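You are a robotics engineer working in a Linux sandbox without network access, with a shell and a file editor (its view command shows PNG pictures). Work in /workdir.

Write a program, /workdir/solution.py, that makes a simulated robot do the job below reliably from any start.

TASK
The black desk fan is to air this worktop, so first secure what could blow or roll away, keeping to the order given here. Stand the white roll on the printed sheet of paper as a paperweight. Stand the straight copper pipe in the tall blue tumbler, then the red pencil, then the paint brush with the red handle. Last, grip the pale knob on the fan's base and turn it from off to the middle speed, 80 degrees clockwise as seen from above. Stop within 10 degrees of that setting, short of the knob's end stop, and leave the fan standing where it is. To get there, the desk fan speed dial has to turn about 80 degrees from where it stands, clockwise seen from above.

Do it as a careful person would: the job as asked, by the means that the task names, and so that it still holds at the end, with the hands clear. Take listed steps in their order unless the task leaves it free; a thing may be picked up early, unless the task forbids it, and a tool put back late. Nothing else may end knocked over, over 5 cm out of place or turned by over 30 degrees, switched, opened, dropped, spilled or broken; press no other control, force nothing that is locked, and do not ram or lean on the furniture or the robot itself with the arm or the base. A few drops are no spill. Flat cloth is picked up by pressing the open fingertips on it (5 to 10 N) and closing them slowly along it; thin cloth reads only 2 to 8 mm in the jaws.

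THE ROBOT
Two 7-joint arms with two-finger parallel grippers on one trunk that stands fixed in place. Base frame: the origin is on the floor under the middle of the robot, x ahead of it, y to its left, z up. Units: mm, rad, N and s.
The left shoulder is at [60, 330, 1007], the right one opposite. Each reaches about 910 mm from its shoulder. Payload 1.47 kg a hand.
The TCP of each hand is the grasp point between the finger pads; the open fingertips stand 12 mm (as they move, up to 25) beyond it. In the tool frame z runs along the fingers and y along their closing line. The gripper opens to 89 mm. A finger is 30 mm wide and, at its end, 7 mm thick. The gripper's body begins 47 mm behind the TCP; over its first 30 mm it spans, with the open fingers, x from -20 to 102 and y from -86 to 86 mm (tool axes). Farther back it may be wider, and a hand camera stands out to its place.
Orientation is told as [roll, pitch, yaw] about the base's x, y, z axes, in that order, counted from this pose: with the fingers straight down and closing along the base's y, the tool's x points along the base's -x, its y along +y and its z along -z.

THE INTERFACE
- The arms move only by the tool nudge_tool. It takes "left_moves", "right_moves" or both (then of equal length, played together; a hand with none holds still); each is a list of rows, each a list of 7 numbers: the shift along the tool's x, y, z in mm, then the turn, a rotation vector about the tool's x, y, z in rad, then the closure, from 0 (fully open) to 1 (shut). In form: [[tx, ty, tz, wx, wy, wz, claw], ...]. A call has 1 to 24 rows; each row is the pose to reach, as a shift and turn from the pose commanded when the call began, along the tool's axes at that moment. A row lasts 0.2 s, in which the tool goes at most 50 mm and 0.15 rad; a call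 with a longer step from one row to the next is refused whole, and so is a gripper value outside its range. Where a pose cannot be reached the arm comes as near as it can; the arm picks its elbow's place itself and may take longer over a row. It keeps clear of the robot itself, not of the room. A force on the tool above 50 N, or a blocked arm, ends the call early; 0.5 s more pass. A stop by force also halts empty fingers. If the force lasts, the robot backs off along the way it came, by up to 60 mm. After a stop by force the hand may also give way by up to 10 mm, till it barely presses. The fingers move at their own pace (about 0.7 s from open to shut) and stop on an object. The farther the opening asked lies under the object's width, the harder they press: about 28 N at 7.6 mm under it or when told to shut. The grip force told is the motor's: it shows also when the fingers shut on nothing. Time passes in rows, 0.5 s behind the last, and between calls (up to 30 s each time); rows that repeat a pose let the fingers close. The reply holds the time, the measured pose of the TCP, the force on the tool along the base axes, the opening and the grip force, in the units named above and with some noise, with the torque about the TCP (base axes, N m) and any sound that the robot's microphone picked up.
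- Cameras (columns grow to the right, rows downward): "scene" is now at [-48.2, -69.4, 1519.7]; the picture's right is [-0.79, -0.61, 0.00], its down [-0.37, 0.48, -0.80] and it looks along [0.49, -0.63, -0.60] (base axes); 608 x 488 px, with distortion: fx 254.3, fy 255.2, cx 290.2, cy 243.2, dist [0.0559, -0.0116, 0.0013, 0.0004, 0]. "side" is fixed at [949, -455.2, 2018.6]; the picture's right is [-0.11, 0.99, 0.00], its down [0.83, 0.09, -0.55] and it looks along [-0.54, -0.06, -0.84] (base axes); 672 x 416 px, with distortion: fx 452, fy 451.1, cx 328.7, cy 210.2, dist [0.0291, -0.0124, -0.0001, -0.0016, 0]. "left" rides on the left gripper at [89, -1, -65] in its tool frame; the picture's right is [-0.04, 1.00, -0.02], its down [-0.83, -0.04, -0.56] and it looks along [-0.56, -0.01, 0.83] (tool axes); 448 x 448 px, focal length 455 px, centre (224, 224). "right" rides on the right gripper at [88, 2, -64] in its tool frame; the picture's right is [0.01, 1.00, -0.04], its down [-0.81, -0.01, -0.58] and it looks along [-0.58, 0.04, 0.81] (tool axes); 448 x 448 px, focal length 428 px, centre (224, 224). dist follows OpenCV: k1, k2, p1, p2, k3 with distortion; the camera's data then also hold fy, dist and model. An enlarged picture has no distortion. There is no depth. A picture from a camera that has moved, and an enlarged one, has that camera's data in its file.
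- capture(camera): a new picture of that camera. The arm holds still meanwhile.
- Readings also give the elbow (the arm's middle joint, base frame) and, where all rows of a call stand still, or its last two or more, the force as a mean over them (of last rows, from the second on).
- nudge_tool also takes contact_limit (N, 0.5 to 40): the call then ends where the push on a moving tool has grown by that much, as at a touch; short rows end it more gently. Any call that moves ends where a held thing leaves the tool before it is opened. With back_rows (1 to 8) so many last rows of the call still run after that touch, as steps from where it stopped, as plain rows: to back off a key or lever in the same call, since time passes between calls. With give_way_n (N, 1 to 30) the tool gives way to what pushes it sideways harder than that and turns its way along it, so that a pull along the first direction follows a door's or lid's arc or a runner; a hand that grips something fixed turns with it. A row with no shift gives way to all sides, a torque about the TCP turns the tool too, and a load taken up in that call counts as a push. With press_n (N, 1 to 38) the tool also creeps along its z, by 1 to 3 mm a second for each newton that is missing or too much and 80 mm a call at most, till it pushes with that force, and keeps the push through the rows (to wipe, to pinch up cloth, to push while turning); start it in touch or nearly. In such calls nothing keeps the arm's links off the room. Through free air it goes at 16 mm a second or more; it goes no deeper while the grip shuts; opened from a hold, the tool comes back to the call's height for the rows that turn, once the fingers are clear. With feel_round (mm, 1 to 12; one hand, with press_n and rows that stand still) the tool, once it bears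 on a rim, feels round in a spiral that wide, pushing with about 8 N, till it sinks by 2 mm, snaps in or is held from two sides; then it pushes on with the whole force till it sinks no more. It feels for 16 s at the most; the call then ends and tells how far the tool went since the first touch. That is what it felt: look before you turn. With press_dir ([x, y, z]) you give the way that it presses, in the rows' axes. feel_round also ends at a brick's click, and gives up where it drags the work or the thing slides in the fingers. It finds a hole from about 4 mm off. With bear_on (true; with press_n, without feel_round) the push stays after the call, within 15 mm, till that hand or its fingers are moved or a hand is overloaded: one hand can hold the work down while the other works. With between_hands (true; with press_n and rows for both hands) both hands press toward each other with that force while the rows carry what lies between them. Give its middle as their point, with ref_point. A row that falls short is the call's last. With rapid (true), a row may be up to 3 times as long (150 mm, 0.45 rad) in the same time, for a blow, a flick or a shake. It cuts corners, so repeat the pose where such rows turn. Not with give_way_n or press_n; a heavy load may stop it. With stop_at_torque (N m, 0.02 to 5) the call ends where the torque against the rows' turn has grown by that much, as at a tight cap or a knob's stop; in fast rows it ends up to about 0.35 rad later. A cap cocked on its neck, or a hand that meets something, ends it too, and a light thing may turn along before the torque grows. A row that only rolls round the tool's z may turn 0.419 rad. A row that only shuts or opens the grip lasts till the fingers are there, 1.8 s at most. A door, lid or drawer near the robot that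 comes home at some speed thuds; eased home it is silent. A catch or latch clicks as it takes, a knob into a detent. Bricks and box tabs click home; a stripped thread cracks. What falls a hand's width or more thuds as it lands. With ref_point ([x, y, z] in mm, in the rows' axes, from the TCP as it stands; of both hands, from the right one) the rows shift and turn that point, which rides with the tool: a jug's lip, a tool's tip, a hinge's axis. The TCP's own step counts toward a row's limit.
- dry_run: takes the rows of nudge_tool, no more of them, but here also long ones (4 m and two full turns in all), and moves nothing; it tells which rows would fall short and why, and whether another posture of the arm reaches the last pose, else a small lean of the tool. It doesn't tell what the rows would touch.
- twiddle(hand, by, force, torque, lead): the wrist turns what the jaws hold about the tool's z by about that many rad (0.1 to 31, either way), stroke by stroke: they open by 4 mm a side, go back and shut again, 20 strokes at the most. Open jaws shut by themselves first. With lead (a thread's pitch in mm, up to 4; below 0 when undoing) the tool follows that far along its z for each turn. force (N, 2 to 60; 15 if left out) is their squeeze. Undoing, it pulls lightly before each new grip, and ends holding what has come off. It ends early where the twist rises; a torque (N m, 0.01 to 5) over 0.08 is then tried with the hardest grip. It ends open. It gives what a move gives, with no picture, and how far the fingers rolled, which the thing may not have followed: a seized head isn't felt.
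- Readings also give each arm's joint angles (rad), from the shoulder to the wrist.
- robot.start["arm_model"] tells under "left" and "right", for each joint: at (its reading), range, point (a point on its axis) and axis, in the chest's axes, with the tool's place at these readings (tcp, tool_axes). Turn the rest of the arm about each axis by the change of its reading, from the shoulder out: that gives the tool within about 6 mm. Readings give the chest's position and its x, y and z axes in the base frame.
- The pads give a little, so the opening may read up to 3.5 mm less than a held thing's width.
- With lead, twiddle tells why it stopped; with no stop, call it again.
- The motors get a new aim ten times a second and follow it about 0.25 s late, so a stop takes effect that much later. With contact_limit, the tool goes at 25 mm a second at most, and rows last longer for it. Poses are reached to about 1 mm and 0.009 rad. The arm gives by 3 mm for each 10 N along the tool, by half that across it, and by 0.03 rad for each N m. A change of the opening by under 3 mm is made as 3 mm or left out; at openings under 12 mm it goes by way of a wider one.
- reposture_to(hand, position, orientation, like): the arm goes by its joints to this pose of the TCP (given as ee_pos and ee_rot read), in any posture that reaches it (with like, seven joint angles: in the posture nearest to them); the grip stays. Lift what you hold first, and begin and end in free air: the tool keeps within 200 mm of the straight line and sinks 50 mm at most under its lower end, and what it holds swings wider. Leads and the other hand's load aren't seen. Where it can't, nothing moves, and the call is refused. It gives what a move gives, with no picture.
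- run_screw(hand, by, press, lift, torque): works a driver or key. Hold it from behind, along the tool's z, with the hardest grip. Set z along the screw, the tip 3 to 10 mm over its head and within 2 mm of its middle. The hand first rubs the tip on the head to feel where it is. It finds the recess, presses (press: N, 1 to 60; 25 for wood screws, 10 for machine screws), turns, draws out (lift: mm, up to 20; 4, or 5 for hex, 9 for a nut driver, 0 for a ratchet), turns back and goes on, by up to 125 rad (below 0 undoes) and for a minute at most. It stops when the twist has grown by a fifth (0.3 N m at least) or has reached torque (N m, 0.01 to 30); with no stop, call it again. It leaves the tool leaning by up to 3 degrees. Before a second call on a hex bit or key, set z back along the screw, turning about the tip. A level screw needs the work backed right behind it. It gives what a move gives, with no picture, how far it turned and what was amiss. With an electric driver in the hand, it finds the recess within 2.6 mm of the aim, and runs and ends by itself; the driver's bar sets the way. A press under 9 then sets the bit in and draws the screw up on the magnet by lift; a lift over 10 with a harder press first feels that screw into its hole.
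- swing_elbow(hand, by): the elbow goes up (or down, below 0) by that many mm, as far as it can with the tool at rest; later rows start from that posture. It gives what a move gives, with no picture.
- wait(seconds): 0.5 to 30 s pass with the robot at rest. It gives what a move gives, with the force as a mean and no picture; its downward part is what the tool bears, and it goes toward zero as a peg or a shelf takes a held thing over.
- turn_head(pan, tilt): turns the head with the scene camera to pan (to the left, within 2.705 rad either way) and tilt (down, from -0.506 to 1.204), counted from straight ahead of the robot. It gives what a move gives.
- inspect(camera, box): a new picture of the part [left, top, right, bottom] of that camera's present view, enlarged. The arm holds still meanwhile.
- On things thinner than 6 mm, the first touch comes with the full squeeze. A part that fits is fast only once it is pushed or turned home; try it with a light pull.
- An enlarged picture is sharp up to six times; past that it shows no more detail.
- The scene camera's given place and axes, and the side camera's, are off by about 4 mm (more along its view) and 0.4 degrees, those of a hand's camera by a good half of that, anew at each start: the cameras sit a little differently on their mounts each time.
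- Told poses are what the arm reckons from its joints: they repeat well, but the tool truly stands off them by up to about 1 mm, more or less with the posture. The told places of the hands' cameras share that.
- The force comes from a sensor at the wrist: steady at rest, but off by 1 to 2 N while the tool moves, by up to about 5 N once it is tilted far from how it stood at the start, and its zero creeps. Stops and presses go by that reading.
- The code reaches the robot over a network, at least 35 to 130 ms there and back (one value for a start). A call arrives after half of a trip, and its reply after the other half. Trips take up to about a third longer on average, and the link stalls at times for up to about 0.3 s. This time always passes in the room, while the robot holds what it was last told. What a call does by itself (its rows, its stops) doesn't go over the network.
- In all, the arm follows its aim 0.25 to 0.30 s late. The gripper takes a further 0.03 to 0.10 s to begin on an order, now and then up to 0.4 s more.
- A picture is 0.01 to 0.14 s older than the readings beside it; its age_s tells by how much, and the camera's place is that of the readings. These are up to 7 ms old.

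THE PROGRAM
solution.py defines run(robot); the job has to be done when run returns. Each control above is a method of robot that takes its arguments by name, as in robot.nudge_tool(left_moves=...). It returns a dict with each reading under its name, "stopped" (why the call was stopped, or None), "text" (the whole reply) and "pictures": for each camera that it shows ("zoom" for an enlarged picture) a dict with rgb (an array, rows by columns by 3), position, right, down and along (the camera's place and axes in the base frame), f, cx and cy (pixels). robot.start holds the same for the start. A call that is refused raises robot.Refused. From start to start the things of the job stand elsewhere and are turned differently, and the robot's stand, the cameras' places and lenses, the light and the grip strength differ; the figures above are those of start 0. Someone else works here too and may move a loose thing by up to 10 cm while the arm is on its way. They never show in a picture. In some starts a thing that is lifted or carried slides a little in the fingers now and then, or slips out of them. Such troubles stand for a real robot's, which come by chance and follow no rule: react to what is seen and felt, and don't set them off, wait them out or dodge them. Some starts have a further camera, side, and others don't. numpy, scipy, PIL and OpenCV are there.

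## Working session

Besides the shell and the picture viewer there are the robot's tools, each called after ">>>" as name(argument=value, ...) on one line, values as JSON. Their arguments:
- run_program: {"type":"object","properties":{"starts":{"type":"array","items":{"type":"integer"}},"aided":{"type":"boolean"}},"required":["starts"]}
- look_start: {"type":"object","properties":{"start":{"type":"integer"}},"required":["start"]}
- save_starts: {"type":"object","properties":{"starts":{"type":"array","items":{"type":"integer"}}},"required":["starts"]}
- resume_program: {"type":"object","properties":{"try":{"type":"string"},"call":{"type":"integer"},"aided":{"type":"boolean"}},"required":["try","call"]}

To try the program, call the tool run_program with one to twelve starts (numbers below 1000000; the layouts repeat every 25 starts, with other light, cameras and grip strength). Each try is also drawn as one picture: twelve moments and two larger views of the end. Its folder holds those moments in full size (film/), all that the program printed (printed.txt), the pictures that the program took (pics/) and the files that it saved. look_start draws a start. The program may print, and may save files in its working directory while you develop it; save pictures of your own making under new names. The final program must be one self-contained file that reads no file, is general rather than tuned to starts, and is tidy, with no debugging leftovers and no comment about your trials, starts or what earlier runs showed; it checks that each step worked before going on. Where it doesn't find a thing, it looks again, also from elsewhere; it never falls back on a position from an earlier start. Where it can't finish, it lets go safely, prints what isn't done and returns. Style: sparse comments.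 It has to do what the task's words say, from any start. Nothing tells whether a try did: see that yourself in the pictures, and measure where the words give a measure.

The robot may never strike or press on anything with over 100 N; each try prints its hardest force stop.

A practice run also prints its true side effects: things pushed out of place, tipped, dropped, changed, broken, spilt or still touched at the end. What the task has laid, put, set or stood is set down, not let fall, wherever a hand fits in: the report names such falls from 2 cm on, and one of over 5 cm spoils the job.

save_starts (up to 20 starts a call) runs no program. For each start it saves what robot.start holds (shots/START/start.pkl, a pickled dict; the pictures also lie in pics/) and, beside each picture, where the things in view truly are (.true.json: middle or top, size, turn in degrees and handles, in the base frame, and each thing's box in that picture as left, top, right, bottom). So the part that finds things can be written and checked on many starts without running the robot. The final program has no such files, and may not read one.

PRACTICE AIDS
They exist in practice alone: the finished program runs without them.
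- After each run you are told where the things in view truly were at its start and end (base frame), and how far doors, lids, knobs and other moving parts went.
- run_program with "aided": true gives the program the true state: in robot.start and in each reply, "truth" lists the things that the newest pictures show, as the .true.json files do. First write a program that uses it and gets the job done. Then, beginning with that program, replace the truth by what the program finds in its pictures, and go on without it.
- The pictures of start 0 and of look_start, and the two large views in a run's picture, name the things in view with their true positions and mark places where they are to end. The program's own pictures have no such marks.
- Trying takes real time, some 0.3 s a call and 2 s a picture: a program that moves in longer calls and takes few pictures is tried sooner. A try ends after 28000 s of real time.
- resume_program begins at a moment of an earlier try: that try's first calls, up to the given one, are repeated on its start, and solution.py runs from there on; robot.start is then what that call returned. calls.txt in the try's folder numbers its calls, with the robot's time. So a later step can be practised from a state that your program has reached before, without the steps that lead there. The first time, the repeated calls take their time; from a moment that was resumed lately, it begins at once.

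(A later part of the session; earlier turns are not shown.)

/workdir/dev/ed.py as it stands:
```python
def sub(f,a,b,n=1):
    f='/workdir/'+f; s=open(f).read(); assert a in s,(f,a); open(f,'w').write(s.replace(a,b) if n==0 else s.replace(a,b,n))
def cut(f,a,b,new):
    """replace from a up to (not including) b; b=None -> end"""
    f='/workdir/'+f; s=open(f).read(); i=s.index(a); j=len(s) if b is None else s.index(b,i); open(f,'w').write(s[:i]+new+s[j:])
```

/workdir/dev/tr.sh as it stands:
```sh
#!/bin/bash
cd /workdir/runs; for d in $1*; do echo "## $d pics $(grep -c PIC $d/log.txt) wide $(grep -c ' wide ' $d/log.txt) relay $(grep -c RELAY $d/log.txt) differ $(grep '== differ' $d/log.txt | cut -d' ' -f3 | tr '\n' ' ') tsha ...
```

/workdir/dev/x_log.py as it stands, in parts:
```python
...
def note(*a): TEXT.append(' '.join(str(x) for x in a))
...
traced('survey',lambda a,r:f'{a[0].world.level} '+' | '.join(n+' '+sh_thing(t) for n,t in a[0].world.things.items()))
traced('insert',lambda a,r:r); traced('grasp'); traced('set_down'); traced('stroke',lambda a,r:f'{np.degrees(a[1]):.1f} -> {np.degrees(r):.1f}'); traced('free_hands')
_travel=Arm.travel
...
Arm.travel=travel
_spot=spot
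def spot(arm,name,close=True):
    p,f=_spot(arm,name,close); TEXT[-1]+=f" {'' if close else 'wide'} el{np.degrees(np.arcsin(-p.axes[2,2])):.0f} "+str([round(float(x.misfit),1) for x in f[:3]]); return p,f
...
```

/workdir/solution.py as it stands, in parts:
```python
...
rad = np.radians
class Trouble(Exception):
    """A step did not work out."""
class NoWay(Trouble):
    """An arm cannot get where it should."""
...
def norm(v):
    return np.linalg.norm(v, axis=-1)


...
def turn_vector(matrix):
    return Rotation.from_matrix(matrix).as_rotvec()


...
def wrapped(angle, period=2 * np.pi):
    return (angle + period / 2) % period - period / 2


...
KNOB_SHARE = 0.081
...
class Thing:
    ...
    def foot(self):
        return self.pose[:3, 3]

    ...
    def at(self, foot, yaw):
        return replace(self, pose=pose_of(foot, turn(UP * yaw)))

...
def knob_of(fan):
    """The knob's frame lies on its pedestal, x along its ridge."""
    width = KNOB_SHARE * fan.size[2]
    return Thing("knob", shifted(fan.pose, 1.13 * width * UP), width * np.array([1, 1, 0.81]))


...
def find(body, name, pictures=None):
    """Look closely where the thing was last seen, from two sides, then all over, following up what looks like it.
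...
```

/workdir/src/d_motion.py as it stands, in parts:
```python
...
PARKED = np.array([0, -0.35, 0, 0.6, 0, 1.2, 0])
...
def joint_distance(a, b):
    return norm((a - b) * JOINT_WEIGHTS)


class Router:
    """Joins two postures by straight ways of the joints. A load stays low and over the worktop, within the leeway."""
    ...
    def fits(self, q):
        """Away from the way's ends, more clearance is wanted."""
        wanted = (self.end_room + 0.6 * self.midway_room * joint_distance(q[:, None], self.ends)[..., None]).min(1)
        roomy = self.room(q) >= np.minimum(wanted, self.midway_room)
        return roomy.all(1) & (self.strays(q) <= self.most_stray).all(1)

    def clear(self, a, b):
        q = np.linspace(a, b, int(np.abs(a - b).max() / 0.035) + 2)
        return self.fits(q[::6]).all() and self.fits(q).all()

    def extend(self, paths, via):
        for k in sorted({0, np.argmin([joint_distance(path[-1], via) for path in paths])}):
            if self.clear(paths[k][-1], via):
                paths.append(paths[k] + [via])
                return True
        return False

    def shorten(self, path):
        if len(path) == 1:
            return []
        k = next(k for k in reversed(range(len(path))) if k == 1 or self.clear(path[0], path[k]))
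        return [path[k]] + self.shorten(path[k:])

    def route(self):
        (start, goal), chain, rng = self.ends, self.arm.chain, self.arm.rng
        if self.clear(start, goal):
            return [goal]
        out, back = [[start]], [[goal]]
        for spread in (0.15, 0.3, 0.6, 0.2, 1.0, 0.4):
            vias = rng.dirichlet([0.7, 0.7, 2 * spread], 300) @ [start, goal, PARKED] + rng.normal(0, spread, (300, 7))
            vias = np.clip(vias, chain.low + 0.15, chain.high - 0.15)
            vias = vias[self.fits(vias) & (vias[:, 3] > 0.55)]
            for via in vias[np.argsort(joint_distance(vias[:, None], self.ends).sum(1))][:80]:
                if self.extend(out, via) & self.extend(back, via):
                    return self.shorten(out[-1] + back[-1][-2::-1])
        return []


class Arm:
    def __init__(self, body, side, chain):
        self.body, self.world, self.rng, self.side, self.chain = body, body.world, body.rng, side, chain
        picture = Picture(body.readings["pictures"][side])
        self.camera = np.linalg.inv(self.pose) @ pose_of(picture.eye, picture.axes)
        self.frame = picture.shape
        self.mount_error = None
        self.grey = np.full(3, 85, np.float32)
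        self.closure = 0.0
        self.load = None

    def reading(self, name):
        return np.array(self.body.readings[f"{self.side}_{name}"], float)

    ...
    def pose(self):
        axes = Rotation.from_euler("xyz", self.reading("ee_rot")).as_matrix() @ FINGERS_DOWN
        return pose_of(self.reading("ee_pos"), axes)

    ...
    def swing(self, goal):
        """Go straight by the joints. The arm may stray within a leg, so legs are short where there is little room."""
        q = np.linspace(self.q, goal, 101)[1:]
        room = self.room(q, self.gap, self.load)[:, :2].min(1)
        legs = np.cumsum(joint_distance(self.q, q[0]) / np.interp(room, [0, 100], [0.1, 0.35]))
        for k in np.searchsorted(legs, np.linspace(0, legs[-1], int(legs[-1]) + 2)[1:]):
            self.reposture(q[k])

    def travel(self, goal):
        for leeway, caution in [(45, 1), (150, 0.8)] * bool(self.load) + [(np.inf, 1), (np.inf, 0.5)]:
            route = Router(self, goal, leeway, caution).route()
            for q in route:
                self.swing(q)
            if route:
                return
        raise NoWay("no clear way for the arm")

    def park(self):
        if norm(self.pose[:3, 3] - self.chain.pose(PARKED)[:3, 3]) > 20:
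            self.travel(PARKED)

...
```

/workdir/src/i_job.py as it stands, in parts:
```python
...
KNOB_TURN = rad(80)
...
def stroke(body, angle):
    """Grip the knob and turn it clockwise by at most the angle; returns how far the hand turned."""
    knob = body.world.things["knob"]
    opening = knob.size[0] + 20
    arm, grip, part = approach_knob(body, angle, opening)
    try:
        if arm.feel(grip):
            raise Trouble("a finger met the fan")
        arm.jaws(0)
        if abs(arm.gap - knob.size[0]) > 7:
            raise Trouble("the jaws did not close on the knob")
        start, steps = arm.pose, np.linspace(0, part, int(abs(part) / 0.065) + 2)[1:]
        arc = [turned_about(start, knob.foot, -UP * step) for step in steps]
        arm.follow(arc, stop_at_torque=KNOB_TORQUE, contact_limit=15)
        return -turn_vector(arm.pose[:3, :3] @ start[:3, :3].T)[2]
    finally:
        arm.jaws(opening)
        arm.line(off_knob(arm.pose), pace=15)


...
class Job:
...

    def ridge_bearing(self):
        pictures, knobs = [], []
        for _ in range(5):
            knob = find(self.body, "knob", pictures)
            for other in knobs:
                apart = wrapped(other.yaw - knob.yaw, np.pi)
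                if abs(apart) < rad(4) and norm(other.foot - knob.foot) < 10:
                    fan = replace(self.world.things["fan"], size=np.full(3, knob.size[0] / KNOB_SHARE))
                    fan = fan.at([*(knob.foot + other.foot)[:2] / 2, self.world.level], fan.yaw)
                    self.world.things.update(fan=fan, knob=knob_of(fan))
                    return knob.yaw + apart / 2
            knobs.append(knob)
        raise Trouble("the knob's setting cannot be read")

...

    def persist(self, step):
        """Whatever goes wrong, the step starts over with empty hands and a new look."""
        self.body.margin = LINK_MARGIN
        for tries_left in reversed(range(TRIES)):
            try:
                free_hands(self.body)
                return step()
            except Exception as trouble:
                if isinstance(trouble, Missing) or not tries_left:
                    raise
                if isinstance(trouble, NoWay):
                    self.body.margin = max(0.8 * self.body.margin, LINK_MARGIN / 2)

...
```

```bash
cd /workdir/dev && cp ../solution.py /tmp/sol_036.py && python3 - <<'E'
from ed import *
cut('src/i_job.py','    def ridge_bearing(self):','    def persist(self, step):','''    def read_knob(self):
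        """Look at the knob till two views agree."""
        pictures, knobs = [], []
        for _ in range(5):
            knob = find(self.body, "knob", pictures)
            for other in knobs:
                apart = wrapped(other.yaw - knob.yaw, np.pi)
                if abs(apart) < rad(4) and norm(other.foot - knob.foot) < 10:
                    return knob.at((knob.foot + other.foot) / 2, knob.yaw + apart / 2)
            knobs.append(knob)
        raise Trouble("the knob's setting cannot be read")

    def turn_to_go(self):
        """At off, the knob's ridge points the way that the fan faces."""
        knob, fan = self.read_knob(), self.world.things["fan"]
        if self.knob_off is None:
            self.knob_off = fan.yaw + wrapped(knob.yaw - fan.yaw, np.pi)
        facing = self.knob_off if abs(wrapped(self.knob_off - fan.yaw)) < rad(20) else fan.yaw
        fan = replace(fan, size=np.full(3, knob.size[0] / KNOB_SHARE)).at([*knob.foot[:2], self.world.level], facing)
        self.world.things.update(fan=fan, knob=knob_of(fan))
        return wrapped(knob.yaw - self.knob_off + KNOB_TURN - rad(20), np.pi) + rad(20)

    def set_knob(self):
        for _ in range(8):
            angle = self.turn_to_go()
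            if abs(angle) < rad(5):
                return
            stroke(self.body, angle)
        raise Trouble("the knob does not stay at the middle speed")

''')
sub('src/i_job.py','"""Grip the knob and turn it clockwise by at most the angle; returns how far the hand turned."""','"""Grip the knob and turn it clockwise by at most the angle."""')
sub('src/i_job.py','''        return -turn_vector(arm.pose[:3, :3] @ start[:3, :3].T)[2]
''','')
cut('src/d_motion.py','    def route(self):','class Arm:','''    def vias(self):
        """Postures to try: those by which the arm came, then random ones."""
        chain, rng = self.arm.chain, self.arm.rng
        yield from reversed(self.arm.trail)
        for spread in (0.15, 0.3, 0.6, 0.2, 1.0, 0.4):
            vias = rng.dirichlet([0.7, 0.7, 2 * spread], 300) @ [*self.ends, PARKED] + rng.normal(0, spread, (300, 7))
            vias = np.clip(vias, chain.low + 0.15, chain.high - 0.15)
            vias = vias[self.fits(vias) & (vias[:, 3] > 0.55)]
            yield from vias[np.argsort(joint_distance(vias[:, None], self.ends).sum(1))][:80]

    def route(self):
        start, goal = self.ends
        if self.clear(start, goal):
            return [goal]
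        out, back = [[start]], [[goal]]
        for via in self.vias():
            if self.extend(out, via) & self.extend(back, via):
                return self.shorten(out[-1] + back[-1][-2::-1])
        return []


''')
sub('src/d_motion.py','''        self.load = None

    def reading''','''        self.load = None
        self.trail = []

    def reading''')
cut('src/d_motion.py','    def travel(self, goal):','    def park(self):','''    def travel(self, goal):
        for leeway, caution in [(45, 1), (150, 0.8)] * bool(self.load) + [(np.inf, 1), (np.inf, 0.75), (np.inf, 0.5)]:
            route = Router(self, goal, leeway, caution).route()
            self.trail = (self.trail + route)[-30:]
            for q in route:
                self.swing(q)
            if route:
                return
        raise NoWay("no clear way for the arm")

''')
sub('dev/x_log.py',"f'{np.degrees(a[1]):.1f} -> {np.degrees(r):.1f}'","f'{np.degrees(a[1]):.1f}'")
sub('dev/x_log.py',"_spot=spot\n","""_route=Router.route
def route(self):
    r=_route(self)
    if r and self.midway_room[1]<24: note('   CAUTION',self.midway_room[1]/25,len(r))
    return r
Router.route=route
_spot=spot
""")
E
./build.sh dev/x_log.py; cd ../runs; for d in 036*; do python3 - $d <<'E'
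import sys,re
t=open(sys.argv[1]+'/log.txt').read()
f=re.search(r'fan \[[^\]]*\] yaw (-?\d+)',t).group(1); k=re.findall(r"find \['knob'\] \[[^\]]*\] yaw (-?\d+)",t)
print(sys.argv[1],f,k)
E
done
```

```text
036_start412 -131 ['-128', '-129', '149', '151']
036_start413 109 ['110', '111', '30', '29']
036_start414 -178 ['-179', '-180', '101', '103']
036_start415 85 ['85', '83', '2', '4']
036_start416 -177 ['-179', '-177', '101', '102']
036_start417 -153 ['-152', '-152', '123', '125']
036_start418 -93 ['-91', '-90', '-177', '-178', '-172', '-171']
036_start419 -149 ['-147', '-148', '131', '132']
036_start420 -144 ['-140', '-142', '136', '136']
036_start421 -93 ['-89', '-90', '-171', '-171']
036_start422 163 ['175', '175', '86', '85', '95', '95']
036_start423 129 ['124', '126', '47', '48']
```

>>> run_program(starts=[422,424,425,426,427,428,429,430,431,432,433,438])

```text
start 422: the program ran to its end; ended at 524 s after 349 calls; force stops 0; side effects: none; picture: runs/037_start422/film.png
truly, at the start (base frame, mm): masking film roll middle [700.0, -878.0, 952.0], turned -11.0 degrees; delivery note middle [421.0, -1048.0, 905.0], its own corners [[436.0, -920.0, 905.0], [306.0, -992.0, 905.0], [407.0, -1176.0, 905.0], [537.0, -1104.0, 905.0]], 100% lying open; copper pipe offcut middle [303.0, -845.0, 912.0], turned 38.0 degrees; tall tumbler middle [161.0, -881.0, 995.0], turned 134.0 degrees; carpenters pencil middle [420.0, -577.0, 908.0], turned 106.0 degrees; paint brush middle [545.0, -861.0, 913.0], turned 135.0 degrees; desk fan speed dial middle [10.0, -1135.0, 952.0], turned to 0.0 degrees (shut 0.0, open 120.0)
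truly, at the end (base frame, mm): masking film roll middle [422.0, -1048.0, 953.0], turned -70.0 degrees; delivery note middle [422.0, -1049.0, 905.0], its own corners [[437.0, -921.0, 905.0], [307.0, -991.0, 905.0], [406.0, -1176.0, 905.0], [536.0, -1107.0, 905.0]], 100% lying open; copper pipe offcut middle [168.0, -896.0, 969.0], turned -59.0 degrees; tall tumbler middle [161.0, -881.0, 995.0], turned 133.0 degrees; carpenters pencil middle [139.0, -890.0, 972.0], turned -161.0 degrees; paint brush middle [159.0, -884.0, 1018.0], turned -100.0 degrees; desk fan speed dial middle [9.0, -1136.0, 952.0], turned to 83.7 degrees (shut 0.0, open 120.0)
truly, parts that move: desk fan speed dial turns from 0 (shut) to 120 (open) degrees: 0 at the start, 0 to 83.7 on the way, 83.7 at the end; desk fan vanes turns from 0 (shut) to 180 (open) degrees: 0 at the start, 0 to 261203 on the way, 261203 at the end; outer curved door turns from 0 (shut) to 80 (open) degrees: 0 at the start, 0 to 0 on the way, 0 at the end; shallow glass cupboard door turns from 0 (shut) to 100 (open) degrees: 18.2 at the start, 18.2 to 18.2 on the way, 18.2 at the end

start 424: the program ran to its end; ended at 598 s after 412 calls; force stops 0; side effects: none; picture: runs/037_start424/film.png
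truly, at the start (base frame, mm): masking film roll middle [772.0, 350.0, 984.0], turned -109.0 degrees; delivery note middle [801.0, 2.0, 934.0], its own corners [[723.0, 110.0, 934.0], [673.0, -35.0, 934.0], [879.0, -106.0, 934.0], [929.0, 39.0, 934.0]], 100% lying open; copper pipe offcut middle [651.0, 350.0, 941.0], turned -15.0 degrees; tall tumbler middle [496.0, 116.0, 1027.0], turned -169.0 degrees; carpenters pencil middle [482.0, 216.0, 938.0], turned -8.0 degrees; paint brush middle [738.0, 207.0, 943.0], turned 160.0 degrees; desk fan speed dial middle [554.0, -274.0, 983.0], turned to 0.0 degrees (shut 0.0, open 120.0); desk fan vanes middle [578.0, -291.0, 1209.0], turned to 0.0 degrees (shut 0.0, open 180.0); drink shaker lid middle [638.0, 542.0, 1128.0], turned 127.0 degrees
truly, at the end (base frame, mm): masking film roll middle [800.0, 4.0, 985.0], turned 160.0 degrees; delivery note middle [800.0, 2.0, 934.0], its own corners [[722.0, 110.0, 934.0], [672.0, -35.0, 934.0], [878.0, -106.0, 934.0], [928.0, 39.0, 934.0]], 100% lying open; copper pipe offcut middle [507.0, 113.0, 1000.0], turned 78.0 degrees; tall tumbler middle [496.0, 116.0, 1027.0], turned -169.0 degrees; carpenters pencil middle [512.0, 130.0, 1001.0], turned 124.0 degrees; paint brush middle [485.0, 118.0, 1052.0], turned -18.0 degrees; desk fan speed dial middle [553.0, -274.0, 983.0], turned to 79.9 degrees (shut 0.0, open 120.0)
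truly, parts that move: desk fan speed dial turns from 0 (shut) to 120 (open) degrees: 0 at the start, 0 to 79.9 on the way, 79.9 at the end; desk fan vanes turns from 0 (shut) to 180 (open) degrees: 0 at the start, 0 to 147994 on the way, 147994 at the end; shallow glass cupboard door turns from 0 (shut) to 100 (open) degrees: 0 at the start, 0 to 0 on the way, 0 at the end; outer curved door turns from 0 (shut) to 80 (open) degrees: 0 at the start, 0 to 0 on the way, 0 at the end

start 425: the program ran to its end; ended at 515 s after 332 calls; force stops 0; side effects: none; picture: runs/037_start425/film.png
truly, at the start (base frame, mm): masking film roll middle [611.0, -704.0, 925.0], turned 55.0 degrees; delivery note middle [476.0, -1012.0, 877.0], its own corners [[488.0, -888.0, 876.0], [363.0, -959.0, 876.0], [464.0, -1137.0, 877.0], [590.0, -1065.0, 876.0]], 100% lying open; copper pipe offcut middle [508.0, -554.0, 883.0], turned 60.0 degrees; tall tumbler middle [284.0, -940.0, 964.0], turned -14.0 degrees; carpenters pencil middle [385.0, -666.0, 880.0], turned 172.0 degrees; paint brush middle [629.0, -831.0, 884.0], turned -39.0 degrees; desk fan speed dial middle [102.0, -1070.0, 922.0], turned to 0.0 degrees (shut 0.0, open 120.0)
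truly, at the end (base frame, mm): masking film roll middle [477.0, -1012.0, 925.0], turned -66.0 degrees; delivery note middle [476.0, -1012.0, 877.0], its own corners [[488.0, -887.0, 876.0], [363.0, -958.0, 876.0], [464.0, -1137.0, 877.0], [590.0, -1065.0, 876.0]], 100% lying open; copper pipe offcut middle [281.0, -955.0, 939.0], turned 88.0 degrees; tall tumbler middle [284.0, -940.0, 964.0], turned -14.0 degrees; carpenters pencil middle [292.0, -919.0, 942.0], turned 48.0 degrees; paint brush middle [284.0, -938.0, 987.0], turned -32.0 degrees; desk fan speed dial middle [101.0, -1071.0, 922.0], turned to 80.8 degrees (shut 0.0, open 120.0)
truly, parts that move: desk fan speed dial turns from 0 (shut) to 120 (open) degrees: 0 at the start, 0 to 80.8 on the way, 80.8 at the end; desk fan vanes turns from 0 (shut) to 180 (open) degrees: 0 at the start, 0 to 143292 on the way, 143292 at the end; shallow glass cupboard door turns from 0 (shut) to 100 (open) degrees: 0 at the start, 0 to 0 on the way, 0 at the end; outer curved door turns from 0 (shut) to 80 (open) degrees: 0 at the start, 0 to 0 on the way, 0 at the end

start 426: the program ran to its end; ended at 601 s after 407 calls; force stops 0; side effects: none; picture: runs/037_start426/film.png
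truly, at the start (base frame, mm): masking film roll middle [593.0, 777.0, 983.0], turned 106.0 degrees; delivery note middle [783.0, 496.0, 934.0], its own corners [[652.0, 522.0, 933.0], [715.0, 382.0, 933.0], [914.0, 471.0, 934.0], [851.0, 611.0, 933.0]], 100% lying open; copper pipe offcut middle [311.0, 577.0, 941.0], turned -156.0 degrees; tall tumbler middle [563.0, 253.0, 1027.0], turned -137.0 degrees; carpenters pencil middle [450.0, 435.0, 937.0], turned 83.0 degrees; paint brush middle [609.0, 646.0, 942.0], turned -136.0 degrees; desk fan speed dial middle [811.0, 71.0, 982.0], turned to 0.0 degrees (shut 0.0, open 120.0); drink shaker lid middle [291.0, 736.0, 1142.0], turned -138.0 degrees; drink shaker middle [291.0, 736.0, 1021.0], turned -138.0 degrees
truly, at the end (base frame, mm): masking film roll middle [783.0, 495.0, 983.0], turned 48.0 degrees; delivery note middle [783.0, 496.0, 934.0], its own corners [[652.0, 521.0, 933.0], [716.0, 381.0, 933.0], [914.0, 471.0, 934.0], [851.0, 611.0, 933.0]], 100% lying open; copper pipe offcut middle [566.0, 242.0, 1000.0], turned 61.0 degrees; tall tumbler middle [563.0, 253.0, 1027.0], turned -137.0 degrees; carpenters pencil middle [577.0, 258.0, 998.0], turned 100.0 degrees; paint brush middle [555.0, 257.0, 1052.0], turned -42.0 degrees; desk fan speed dial middle [812.0, 69.0, 982.0], turned to 84.9 degrees (shut 0.0, open 120.0)
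truly, parts that move: desk fan speed dial turns from 0 (shut) to 120 (open) degrees: 0 at the start, 0 to 85 on the way, 84.9 at the end; desk fan vanes turns from 0 (shut) to 180 (open) degrees: 0 at the start, 0 to 105388 on the way, 105388 at the end; shallow glass cupboard door turns from 0 (shut) to 100 (open) degrees: 0 at the start, 0 to 0 on the way, 0 at the end

start 427: the program ran to its end; ended at 575 s after 384 calls; force stops 0; side effects: none; picture: runs/037_start427/film.png
truly, at the start (base frame, mm): masking film roll middle [423.0, 774.0, 1000.0], turned -128.0 degrees; delivery note middle [734.0, 540.0, 950.0], its own corners [[600.0, 560.0, 950.0], [670.0, 420.0, 950.0], [869.0, 520.0, 950.0], [798.0, 660.0, 950.0]], 100% lying open; copper pipe offcut middle [477.0, 468.0, 957.0], turned -21.0 degrees; tall tumbler middle [300.0, 536.0, 1045.0], turned -173.0 degrees; carpenters pencil middle [573.0, 563.0, 953.0], turned 38.0 degrees; paint brush middle [534.0, 752.0, 958.0], turned 36.0 degrees; desk fan speed dial middle [769.0, 140.0, 1000.0], turned to 0.0 degrees (shut 0.0, open 120.0); drink shaker lid middle [273.0, 798.0, 1163.0], turned 169.0 degrees; drink shaker middle [273.0, 798.0, 1040.0], turned 169.0 degrees
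truly, at the end (base frame, mm): masking film roll middle [735.0, 542.0, 1001.0], turned 142.0 degrees; delivery note middle [734.0, 540.0, 950.0], its own corners [[600.0, 560.0, 950.0], [671.0, 420.0, 950.0], [869.0, 520.0, 950.0], [798.0, 660.0, 950.0]], 100% lying open; copper pipe offcut middle [314.0, 536.0, 1017.0], turned -46.0 degrees; tall tumbler middle [300.0, 536.0, 1045.0], turned -173.0 degrees; carpenters pencil middle [304.0, 508.0, 1020.0], turned 97.0 degrees; paint brush middle [305.0, 536.0, 1070.0], turned 3.0 degrees; desk fan speed dial middle [767.0, 141.0, 1000.0], turned to 78.9 degrees (shut 0.0, open 120.0)
truly, parts that move: desk fan speed dial turns from 0 (shut) to 120 (open) degrees: 0 at the start, 0 to 78.9 on the way, 78.9 at the end; desk fan vanes turns from 0 (shut) to 180 (open) degrees: 0 at the start, 0 to 97525.6 on the way, 97525.6 at the end; shallow glass cupboard door turns from 0 (shut) to 100 (open) degrees: 0 at the start, 0 to 0 on the way, 0 at the end

start 428: the program ran to its end; ended at 572 s after 396 calls; force stops 0; side effects: none; picture: runs/037_start428/film.png
truly, at the start (base frame, mm): masking film roll middle [827.0, 254.0, 907.0], turned 51.0 degrees; delivery note middle [808.0, -92.0, 860.0], its own corners [[734.0, 6.0, 860.0], [690.0, -129.0, 860.0], [882.0, -191.0, 860.0], [926.0, -56.0, 860.0]], 100% lying open; copper pipe offcut middle [570.0, 186.0, 867.0], turned 5.0 degrees; tall tumbler middle [537.0, 96.0, 946.0], turned -163.0 degrees; carpenters pencil middle [488.0, -63.0, 863.0], turned 150.0 degrees; paint brush middle [780.0, 118.0, 868.0], turned -178.0 degrees; desk fan speed dial middle [567.0, -385.0, 905.0], turned to 0.0 degrees (shut 0.0,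 open 120.0); desk fan vanes middle [594.0, -381.0, 1115.0], turned to 0.0 degrees (shut 0.0, open 180.0)
truly, at the end (base frame, mm): masking film roll middle [809.0, -93.0, 907.0], turned -9.0 degrees; delivery note middle [808.0, -93.0, 860.0], its own corners [[734.0, 6.0, 860.0], [690.0, -129.0, 860.0], [882.0, -191.0, 860.0], [926.0, -56.0, 860.0]], 100% lying open; copper pipe offcut middle [548.0, 76.0, 922.0], turned -177.0 degrees; tall tumbler middle [537.0, 96.0, 946.0], turned -163.0 degrees; carpenters pencil middle [559.0, 104.0, 924.0], turned 21.0 degrees; paint brush middle [536.0, 96.0, 970.0], turned 0.0 degrees; desk fan speed dial middle [567.0, -385.0, 905.0], turned to 81.9 degrees (shut 0.0, open 120.0)
truly, parts that move: desk fan speed dial turns from 0 (shut) to 120 (open) degrees: 0 at the start, 0 to 81.9 on the way, 81.9 at the end; desk fan vanes turns from 0 (shut) to 180 (open) degrees: 0 at the start, 0 to 108484 on the way, 108484 at the end; shallow glass cupboard door turns from 0 (shut) to 100 (open) degrees: 0 at the start, 0 to 0 on the way, 0 at the end; outer curved door turns from 0 (shut) to 80 (open) degrees: 0 at the start, 0 to 0 on the way, 0 at the end

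start 429: the program ran to its end; ended at 604 s after 427 calls; force stops 0; side effects: none; picture: runs/037_start429/film.png
truly, at the start (base frame, mm): masking film roll middle [871.0, -252.0, 882.0], turned 5.0 degrees; delivery note middle [875.0, -578.0, 838.0], its own corners [[818.0, -473.0, 838.0], [756.0, -596.0, 838.0], [931.0, -684.0, 838.0], [993.0, -560.0, 838.0]], 100% lying open; copper pipe offcut middle [652.0, -345.0, 844.0], turned -63.0 degrees; tall tumbler middle [674.0, -633.0, 921.0], turned 89.0 degrees; carpenters pencil middle [601.0, -456.0, 841.0], turned -109.0 degrees; paint brush middle [890.0, -358.0, 845.0], turned 171.0 degrees; desk fan speed dial middle [602.0, -852.0, 882.0], turned to 0.0 degrees (shut 0.0, open 120.0)
truly, at the end (base frame, mm): masking film roll middle [874.0, -578.0, 882.0], turned -84.0 degrees; delivery note middle [875.0, -578.0, 838.0], its own corners [[818.0, -473.0, 838.0], [757.0, -596.0, 838.0], [931.0, -683.0, 838.0], [993.0, -560.0, 838.0]], 100% lying open; copper pipe offcut middle [677.0, -650.0, 898.0], turned 102.0 degrees; tall tumbler middle [674.0, -633.0, 921.0], turned 89.0 degrees; carpenters pencil middle [655.0, -620.0, 900.0], turned 149.0 degrees; paint brush middle [677.0, -637.0, 943.0], turned -90.0 degrees; desk fan speed dial middle [602.0, -852.0, 882.0], turned to 80.0 degrees (shut 0.0, open 120.0)
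truly, parts that move: desk fan speed dial turns from 0 (shut) to 120 (open) degrees: 0 at the start, 0 to 80.1 on the way, 80 at the end; desk fan vanes turns from 0 (shut) to 180 (open) degrees: 0 at the start, 0 to 132128 on the way, 132128 at the end; shallow glass cupboard door turns from 0 (shut) to 100 (open) degrees: 0 at the start, 0 to 0 on the way, 0 at the end; shallow china cupboard door turns from 0 (shut) to 100 (open) degrees: 18.8 at the start, 18.8 to 18.8 on the way, 18.8 at the end

start 430: the program ran to its end; ended at 525 s after 354 calls; force stops 0; side effects: none; picture: runs/037_start430/film.png
truly, at the start (base frame, mm): masking film roll middle [710.0, 886.0, 922.0], turned 78.0 degrees; delivery note middle [766.0, 554.0, 875.0], its own corners [[687.0, 649.0, 875.0], [650.0, 511.0, 875.0], [845.0, 459.0, 875.0], [882.0, 597.0, 875.0]], 100% lying open; copper pipe offcut middle [535.0, 650.0, 882.0], turned -68.0 degrees; tall tumbler middle [543.0, 512.0, 962.0], turned -176.0 degrees; carpenters pencil middle [442.0, 690.0, 878.0], turned 129.0 degrees; paint brush middle [728.0, 763.0, 883.0], turned -175.0 degrees; desk fan speed dial middle [563.0, 217.0, 921.0], turned to 0.0 degrees (shut 0.0, open 120.0); desk fan vanes middle [585.0, 234.0, 1130.0], turned to 0.0 degrees (shut 0.0, open 180.0)
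truly, at the end (base frame, mm): masking film roll middle [768.0, 554.0, 922.0], turned -12.0 degrees; delivery note middle [766.0, 554.0, 875.0], its own corners [[687.0, 648.0, 875.0], [650.0, 511.0, 875.0], [846.0, 459.0, 875.0], [882.0, 597.0, 875.0]], 100% lying open; copper pipe offcut middle [534.0, 515.0, 936.0], turned -8.0 degrees; tall tumbler middle [543.0, 512.0, 962.0], turned -176.0 degrees; carpenters pencil middle [545.0, 490.0, 940.0], turned -84.0 degrees; paint brush middle [543.0, 513.0, 983.0], turned -142.0 degrees; desk fan speed dial middle [564.0, 217.0, 921.0], turned to 80.8 degrees (shut 0.0, open 120.0)
truly, parts that move: desk fan speed dial turns from 0 (shut) to 120 (open) degrees: 0 at the start, 0 to 80.8 on the way, 80.8 at the end; desk fan vanes turns from 0 (shut) to 180 (open) degrees: 0 at the start, 0 to 124957 on the way, 124957 at the end; outer curved door turns from 0 (shut) to 80 (open) degrees: 0 at the start, 0 to 0 on the way, 0 at the end; shallow glass cupboard door turns from 0 (shut) to 100 (open) degrees: 19.2 at the start, 19.2 to 19.2 on the way, 19.2 at the end; shallow china cupboard door turns from 0 (shut) to 100 (open) degrees: 0 at the start, 0 to 0 on the way, 0 at the end

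start 431: the program ran to its end; ended at 511 s after 366 calls; force stops 0; side effects: none; picture: runs/037_start431/film.png
truly, at the start (base frame, mm): masking film roll middle [692.0, -635.0, 970.0], turned -61.0 degrees; delivery note middle [447.0, -887.0, 922.0], its own corners [[480.0, -759.0, 922.0], [338.0, -813.0, 922.0], [413.0, -1015.0, 922.0], [556.0, -962.0, 922.0]], 100% lying open; copper pipe offcut middle [396.0, -577.0, 929.0], turned -53.0 degrees; tall tumbler middle [260.0, -686.0, 1015.0], turned 4.0 degrees; carpenters pencil middle [428.0, -453.0, 926.0], turned 6.0 degrees; paint brush middle [603.0, -694.0, 931.0], turned -43.0 degrees; desk fan speed dial middle [95.0, -872.0, 971.0], turned to 0.0 degrees (shut 0.0, open 120.0)
truly, at the end (base frame, mm): masking film roll middle [448.0, -886.0, 971.0], turned 174.0 degrees; delivery note middle [447.0, -887.0, 922.0], its own corners [[480.0, -759.0, 922.0], [338.0, -813.0, 922.0], [413.0, -1015.0, 922.0], [556.0, -962.0, 922.0]], 100% lying open; copper pipe offcut middle [249.0, -701.0, 988.0], turned 4.0 degrees; tall tumbler middle [256.0, -688.0, 1015.0], turned 6.0 degrees; carpenters pencil middle [237.0, -677.0, 989.0], turned 56.0 degrees; paint brush middle [261.0, -683.0, 1039.0], turned -119.0 degrees; desk fan speed dial middle [98.0, -870.0, 971.0], turned to 78.0 degrees (shut 0.0, open 120.0)
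truly, parts that move: desk fan speed dial turns from 0 (shut) to 120 (open) degrees: 0 at the start, 0 to 78.1 on the way, 78 at the end; desk fan vanes turns from 0 (shut) to 180 (open) degrees: 0 at the start, 0 to 232538 on the way, 232538 at the end; shallow glass cupboard door turns from 0 (shut) to 100 (open) degrees: 18.2 at the start, 18.2 to 18.2 on the way, 18.2 at the end

start 432: the program ran to its end; ended at 765 s after 482 calls; force stops 0; side effects: none; picture: runs/037_start432/film.png
truly, at the start (base frame, mm): masking film roll middle [746.0, 867.0, 878.0], turned 150.0 degrees; delivery note middle [768.0, 580.0, 835.0], its own corners [[693.0, 671.0, 835.0], [657.0, 540.0, 835.0], [844.0, 488.0, 835.0], [880.0, 620.0, 835.0]], 100% lying open; copper pipe offcut middle [460.0, 867.0, 842.0], turned 100.0 degrees; tall tumbler middle [464.0, 697.0, 918.0], turned -174.0 degrees; carpenters pencil middle [526.0, 577.0, 838.0], turned 1.0 degrees; paint brush middle [740.0, 783.0, 843.0], turned -180.0 degrees; desk fan speed dial middle [544.0, 266.0, 879.0], turned to 0.0 degrees (shut 0.0, open 120.0); desk fan vanes middle [569.0, 274.0, 1079.0], turned to 0.0 degrees (shut 0.0, open 180.0); desk fan middle [605.0, 285.0, 1019.0], turned -73.0 degrees
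truly, at the end (base frame, mm): masking film roll middle [770.0, 577.0, 878.0], turned 86.0 degrees; delivery note middle [769.0, 580.0, 835.0], its own corners [[693.0, 671.0, 835.0], [657.0, 539.0, 835.0], [844.0, 489.0, 835.0], [880.0, 620.0, 835.0]], 100% lying open; copper pipe offcut middle [473.0, 704.0, 894.0], turned -153.0 degrees; tall tumbler middle [464.0, 697.0, 918.0], turned -174.0 degrees; carpenters pencil middle [447.0, 708.0, 897.0], turned -39.0 degrees; paint brush middle [457.0, 688.0, 940.0], turned 44.0 degrees; desk fan speed dial middle [544.0, 266.0, 879.0], turned to 82.2 degrees (shut 0.0, open 120.0)
truly, parts that move: desk fan speed dial turns from 0 (shut) to 120 (open) degrees: 0 at the start, 0 to 82.2 on the way, 82.2 at the end; desk fan vanes turns from 0 (shut) to 180 (open) degrees: 0 at the start, 0 to 361212 on the way, 361212 at the end; shallow glass cupboard door turns from 0 (shut) to 100 (open) degrees: 0 at the start, 0 to 0 on the way, 0 at the end; shallow china cupboard door turns from 0 (shut) to 100 (open) degrees: 0 at the start, 0 to 0 on the way, 0 at the end

start 433: the program ran to its end; ended at 503 s after 319 calls; force stops 0; side effects: none; picture: runs/037_start433/film.png
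truly, at the start (base frame, mm): masking film roll middle [768.0, 848.0, 944.0], turned -151.0 degrees; delivery note middle [778.0, 519.0, 897.0], its own corners [[697.0, 619.0, 897.0], [657.0, 476.0, 897.0], [859.0, 419.0, 897.0], [899.0, 561.0, 897.0]], 100% lying open; copper pipe offcut middle [674.0, 634.0, 904.0], turned 11.0 degrees; tall tumbler middle [540.0, 832.0, 987.0], turned -95.0 degrees; carpenters pencil middle [477.0, 877.0, 900.0], turned 87.0 degrees; paint brush middle [740.0, 739.0, 905.0], turned -176.0 degrees; desk fan speed dial middle [539.0, 193.0, 944.0], turned to 0.0 degrees (shut 0.0, open 120.0); desk fan vanes middle [565.0, 204.0, 1162.0], turned to 0.0 degrees (shut 0.0, open 180.0); desk fan middle [604.0, 220.0, 1096.0], turned -68.0 degrees
truly, at the end (base frame, mm): masking film roll middle [778.0, 519.0, 944.0], turned 114.0 degrees; delivery note middle [779.0, 519.0, 897.0], its own corners [[698.0, 619.0, 897.0], [657.0, 477.0, 897.0], [859.0, 418.0, 897.0], [900.0, 560.0, 897.0]], 100% lying open; copper pipe offcut middle [530.0, 833.0, 960.0], turned 29.0 degrees; tall tumbler middle [540.0, 832.0, 987.0], turned -95.0 degrees; carpenters pencil middle [532.0, 810.0, 962.0], turned -10.0 degrees; paint brush middle [538.0, 832.0, 1009.0], turned -180.0 degrees; desk fan speed dial middle [539.0, 193.0, 944.0], turned to 80.5 degrees (shut 0.0, open 120.0)
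truly, parts that move: desk fan speed dial turns from 0 (shut) to 120 (open) degrees: 0 at the start, 0 to 80.5 on the way, 80.5 at the end; desk fan vanes turns from 0 (shut) to 180 (open) degrees: 0 at the start, 0 to 69952.9 on the way, 69952.9 at the end; shallow glass cupboard door turns from 0 (shut) to 100 (open) degrees: 19.7 at the start, 19.7 to 19.7 on the way, 19.7 at the end

start 438: the program ran to its end; ended at 862 s after 581 calls; force stops 0; side effects: tack sponge was pushed out of place; picture: runs/037_start438/film.png
truly, at the start (base frame, mm): masking film roll middle [753.0, -810.0, 906.0], turned 93.0 degrees; delivery note middle [387.0, -833.0, 858.0], its own corners [[491.0, -769.0, 858.0], [362.0, -714.0, 858.0], [284.0, -897.0, 858.0], [413.0, -951.0, 858.0]], 100% lying open; copper pipe offcut middle [703.0, -666.0, 865.0], turned 88.0 degrees; tall tumbler middle [427.0, -666.0, 943.0], turned 36.0 degrees; carpenters pencil middle [616.0, -629.0, 861.0], turned -55.0 degrees; paint brush middle [638.0, -901.0, 866.0], turned -99.0 degrees; desk fan speed dial middle [76.0, -578.0, 903.0], turned to 0.0 degrees (shut 0.0, open 120.0); desk fan vanes middle [86.0, -603.0, 1108.0], turned to 0.0 degrees (shut 0.0, open 180.0); desk fan middle [101.0, -640.0, 1046.0], turned -159.0 degrees
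truly, at the end (base frame, mm): masking film roll middle [386.0, -833.0, 906.0], turned 3.0 degrees; delivery note middle [387.0, -833.0, 858.0], its own corners [[491.0, -769.0, 858.0], [362.0, -714.0, 858.0], [284.0, -897.0, 858.0], [413.0, -951.0, 858.0]], 100% lying open; copper pipe offcut middle [416.0, -678.0, 919.0], turned -127.0 degrees; tall tumbler middle [427.0, -666.0, 943.0], turned 36.0 degrees; carpenters pencil middle [439.0, -670.0, 917.0], turned 65.0 degrees; paint brush middle [427.0, -665.0, 965.0], turned -73.0 degrees; desk fan speed dial middle [76.0, -578.0, 903.0], turned to 79.9 degrees (shut 0.0, open 120.0)
truly, parts that move: desk fan speed dial turns from 0 (shut) to 120 (open) degrees: 0 at the start, 0 to 79.9 on the way, 79.9 at the end; desk fan vanes turns from 0 (shut) to 180 (open) degrees: 0 at the start, 0 to 730698 on the way, 730698 at the end; shallow glass cupboard door turns from 0 (shut) to 100 (open) degrees: 18.1 at the start, 18.1 to 18.1 on the way, 18.1 at the end; outer curved door turns from 0 (shut) to 80 (open) degrees: 0 at the start, 0 to 0 on the way, 0 at the end; shallow china cupboard door turns from 0 (shut) to 100 (open) degrees: 0 at the start, 0 to 0 on the way, 0 at the end
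```

```bash
cd /workdir; dev/tr.sh 037; grep -c CAUTION runs/037*/log.txt; grep -n "^==\|CAUTION\|TROUBLE\|STOP" runs/037_start438/log.txt | cut -c1-200 | grep -v share
```

```text
## 037_start422 pics 48 wide 0 relay 0 differ 0.72 0.31 0.65  tshare 1.0 0.99 0.98 
## 037_start424 pics 45 wide 0 relay 0 differ 0.9 0.42 0.55  tshare 1.0 1.0 1.0 
## 037_start425 pics 47 wide 0 relay 1 differ 0.76 0.28 1.08  tshare 0.99 1.0 0.93 
## 037_start426 pics 46 wide 0 relay 0 differ 0.89 0.46 0.64  tshare 1.0 1.0 1.0 
## 037_start427 pics 53 wide 1 relay 0 differ 0.93 0.7 0.86  tshare 1.0 0.97 1.0 
112:TROUBLE Trouble the roll is no longer where it was seen 
## 037_start428 pics 47 wide 0 relay 0 differ 1.33 0.49 1.13  tshare 1.0 1.0 1.0 
257:TROUBLE Trouble the arm was stopped: stopped (right hand): the held thing left the tool; the commanded pose is now the measured one 
## 037_start429 pics 69 wide 14 relay 0 differ 1.12 0.23 0.61  tshare 1.0 1.0 1.0 
222:TROUBLE Trouble the jaws did not close on the pencil as they should 
252:TROUBLE Trouble the arm was stopped: stopped (right hand): the held thing left the tool; the commanded pose is now the measured one 
298:TROUBLE Trouble the pencil does not show in the tumbler 
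## 037_start430 pics 43 wide 0 relay 0 differ 1.0 0.45 0.79  tshare 1.0 1.0 1.0 
276:   NOWAY the arm took another posture than planned
## 037_start431 pics 44 wide 0 relay 0 differ 0.77 0.44 0.85  tshare 1.0 1.0 1.0 
## 037_start432 pics 57 wide 0 relay 0 differ 1.03 0.64 0.77  tshare 1.0 1.0 0.98 
237:TROUBLE Trouble the arm was stopped: stopped (left hand): the held thing left the tool; the commanded pose is now the measured one 
268:TROUBLE Trouble the jaws did not close on the pencil as they should 
296:TROUBLE Trouble the arm was stopped: stopped (left hand): the held thing left the tool; the commanded pose is now the measured one 
## 037_start433 pics 43 wide 0 relay 0 differ 1.0 0.46 0.84  tshare 1.0 1.0 1.0 
## 037_start438 pics 60 wide 3 relay 1 differ 0.74 0.66 1.14  tshare 0.99 0.99 1.0 
81:   NOWAY the arm took another posture than planned
257:TROUBLE Trouble the jaws did not close on the pencil as they should 
481:TROUBLE Trouble a finger met the fan 
runs/037_start422/log.txt:1
runs/037_start424/log.txt:0
runs/037_start425/log.txt:0
runs/037_start426/log.txt:0
runs/037_start427/log.txt:0
runs/037_start428/log.txt:0
runs/037_start429/log.txt:0
runs/037_start430/log.txt:0
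runs/037_start431/log.txt:1
runs/037_start432/log.txt:0
runs/037_start433/log.txt:0
runs/037_start438/log.txt:1
1:== free_hands []  cpu0
55:== survey [] 857.5 roll [ 751.  -807.3  857.5] yaw 0 [70.5 70.5 95.9]  | sheet [ 386.1 -830.8  857.5] yaw 67 [200.6 142.5   0.5]  | tumbler [ 426.4 -664.3  857.5] yaw 0 [ 69.5  69.5 170.8]  | pipe 
64:  62 t85.8 nudge r feel_level>lower>feel [ 346.9 -584.3  885.5] F [0.  0.5 1.2] M [-0.08, 0.01, 0.05] g 40.2 STOP stopped in row 24 (right hand): the force on the tool changed by as much as was ask
71:  69 t99.5 nudge r feel_level>lower>feel [ 284.4 -558.2  885.5] F [0.6 0.2 0.5] M [-0.03, 0.08, 0.03] g 40.2 STOP stopped in row 24 (right hand): the force on the tool changed by as much as was ask
87:  84 t125.8 nudge r feel_level>lower>feel [ 365.1 -515.6  885.5] F [ 0.1 -0.1  0.1] M [0.03, 0.06, 0.02] g 40.2 STOP stopped in row 24 (right hand): the force on the tool changed by as much as was 
89:== feel_level [] 857.9215928820414 cpu1
90:== free_hands []  cpu0
107:== calibrate [] right [ 0.4 -2.6] cpu0
108:== find ['sheet'] [ 386.3 -833.3  857.9] yaw 67 [198.1 140.2   0.5]  cpu1
117:== find ['roll'] [ 751.9 -810.6  857.9] yaw 0 [70.5 70.5 95.7]  cpu0
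118:== plan_pick [] right tilt 40 u along 0 skew 0.0 open 89 cost 3.0  cpu2
131:== grasp []  cpu0
140:  128 t197.1 nudge r set_down>lower>feel [ 387.9 -831.5  933.9] F [0.5 1.3 2.6] M [-0.08, -0.01, 0.09] g 71.4 STOP stopped in row 10 (right hand): the force on the tool changed by as much as was a
143:== set_down []  cpu0
155:== find ['roll'] [ 385.2 -834.3  857.9] yaw 0 [70.1 70.1 95.2]  cpu3
186:== find ['sheet'] [ 385.8 -831.6  857.9] yaw 67 [197.2 140.4   0.5]  cpu2
187:== free_hands []  cpu0
190:== find ['tumbler'] [ 426.1 -666.2  857.9] yaw 0 [ 69.6  69.6 171.7]  cpu1
194:== find ['pipe'] [ 702.  -667.7  857.9] yaw -93 [113.4  11.9  14. ]  cpu0
195:== plan_pick [] right tilt 60 u along -43 skew 0.0 open 38 cost 3.9  cpu1
204:  183 t274.2 nudge r take>grasp>lower>feel [ 704.5 -616.5  882.6] F [-0.2  1.5  3.1] M [0.12, -0.04, 0.13] g 37.4 STOP stopped in row 10 (right hand): the force on the tool changed by as much as w
208:== grasp []  cpu0
222:== insert [] None cpu1
227:== find ['tumbler'] [ 426.2 -665.5  857.9] yaw 0 [ 69.7  69.7 171.9]  cpu0
228:== differ 0.74
229:== free_hands []  cpu0
232:== find ['tumbler'] [ 427.  -665.4  857.9] yaw 0 [ 69.8  69.8 172. ]  cpu0
236:== find ['pencil'] [ 611.8 -622.4  857.9] yaw 125 [122.7  12.9   7. ]  cpu0
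237:== plan_pick [] right tilt 45 u along 47 skew 0.0 open 39 cost 3.7  cpu1
251:  219 t331.1 nudge r take>grasp>lower>feel [ 581.1 -579.   885.3] F [-0.9  0.6  1.5] M [0.02, -0.04, 0.07] g 38.2 STOP stopped in row 8 (right hand): the force on the tool changed by as much as wa
257:TROUBLE Trouble the jaws did not close on the pencil as they should 
258:== free_hands []  cpu0
265:== find ['tumbler'] [ 425.8 -666.5  857.9] yaw 0 [ 69.5  69.5 171.3]  cpu0
269:== find ['pencil'] [ 634.9 -698.1  857.9] yaw 124 [124.3  12.6   7. ]  cpu0
270:== plan_pick [] right tilt 45 u along 47 skew 0.0 open 39 cost 3.6  cpu1
280:  240 t359.9 nudge r take>grasp>lower>feel [ 603.9 -653.9  885.3] F [-1.1  0.6  2. ] M [0.01, -0.06, 0.1] g 38.6 STOP stopped in row 8 (right hand): the force on the tool changed by as much as was
284:== grasp []  cpu0
302:== insert [] None cpu1
309:== find ['tumbler'] [ 426.1 -666.   857.9] yaw 0 [ 69.6  69.6 171.5]  cpu0
310:== differ 0.66
311:== free_hands []  cpu0
314:== find ['tumbler'] [ 426.1 -666.2  857.9] yaw 0 [ 69.6  69.6 171.6]  cpu0
318:== find ['brush'] [ 637.2 -901.2  857.9] yaw 81 [210.4  48.5  17. ]  cpu0
319:== plan_pick [] right tilt 45 u along 25 skew 0.0 open 74 cost 6.3 RELAY cpu2
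329:  278 t419.6 nudge r take>grasp>lower>feel [ 642.5 -869.2  880.4] F [-0.2  1.4  2.8] M [0.03, -0.05, 0.08] g 74.1 STOP stopped in row 8 (right hand): the force on the tool changed by as much as wa
333:== grasp []  cpu0
334:   CAUTION 0.8 2
345:  292 t442.1 nudge r take>set_down>lower>feel [ 657.2 -544.3  891.5] F [-1.4 -0.6  0. ] M [0.07, -0.21, 0.1] g 19.9 STOP stopped in row 5 (right hand): the force on the tool changed by as much as 
348:== set_down []  cpu1
353:== find ['brush'] [ 692.8 -551.1  857.9] yaw 171 [211.5  49.   17. ]  cpu0
354:== plan_pick [] right tilt 15 u along -63 skew 0.0 open 75 cost 2.7  cpu2
366:  308 t466.9 nudge r take>grasp>lower>feel [ 752.8 -560.7  878.3] F [-0.5 -0.2  0.7] M [0.07, -0.05, 0.04] g 75.3 STOP stopped in row 9 (right hand): the force on the tool changed by as much as wa
370:== grasp []  cpu0
389:== insert [] None cpu1
395:== find ['tumbler'] [ 426.4 -665.6  857.9] yaw 0 [ 69.6  69.6 171.6]  cpu0
396:== differ 1.14
397:== free_hands []  cpu0
404:== find ['knob'] [  73.3 -579.2  891.3] yaw 111 [29.5 29.5 23.9]  cpu1
420:== find ['knob'] [  77.9 -579.1  891.8] yaw 112 [30.  30.  24.3]  cpu2
437:== stroke [] 80.0 cpu2
444:== find ['knob'] [  77.3 -579.9  891.5] yaw 70 [29.7 29.7 24.1]  cpu1
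459:== find ['knob'] [  77.9 -578.9  891.8] yaw 70 [30.  30.  24.3]  cpu1
477:  408 t620.4 nudge r stroke>feel [  68.8 -577.4  921.6] F [-2.  -0.3  0.1] M [0.04, -0.18, 0.09] g 49.5 STOP stopped in row 12 (right hand): the force on the tool changed by as much as was asked; 
481:TROUBLE Trouble a finger met the fan 
482:== free_hands []  cpu0
501:== find ['knob'] [  77.6 -579.2  891.8] yaw 70 [30.  30.  24.3]  cpu1
520:== find ['knob'] [  76.1 -579.3  892. ] yaw 68 [30.2 30.2 24.5]  cpu1
548:== stroke [] 38.0 cpu2
554:== find ['knob'] [  77.  -579.4  891.6] yaw 50 [29.8 29.8 24.2]  cpu1
575:== find ['knob'] [  73.9 -579.3  891.9] yaw 52 [30.1 30.1 24.4]  cpu2
606:== stroke [] 20.0 cpu1
633:== find ['knob'] [  76.7 -579.6  891.6] yaw 30 [29.8 29.8 24.2]  cpu2
650:== find ['knob'] [  74.  -579.7  891.8] yaw 29 [29.9 29.9 24.3]  cpu1
651:== free_hands []  cpu0
652:== free_hands []  cpu0
```

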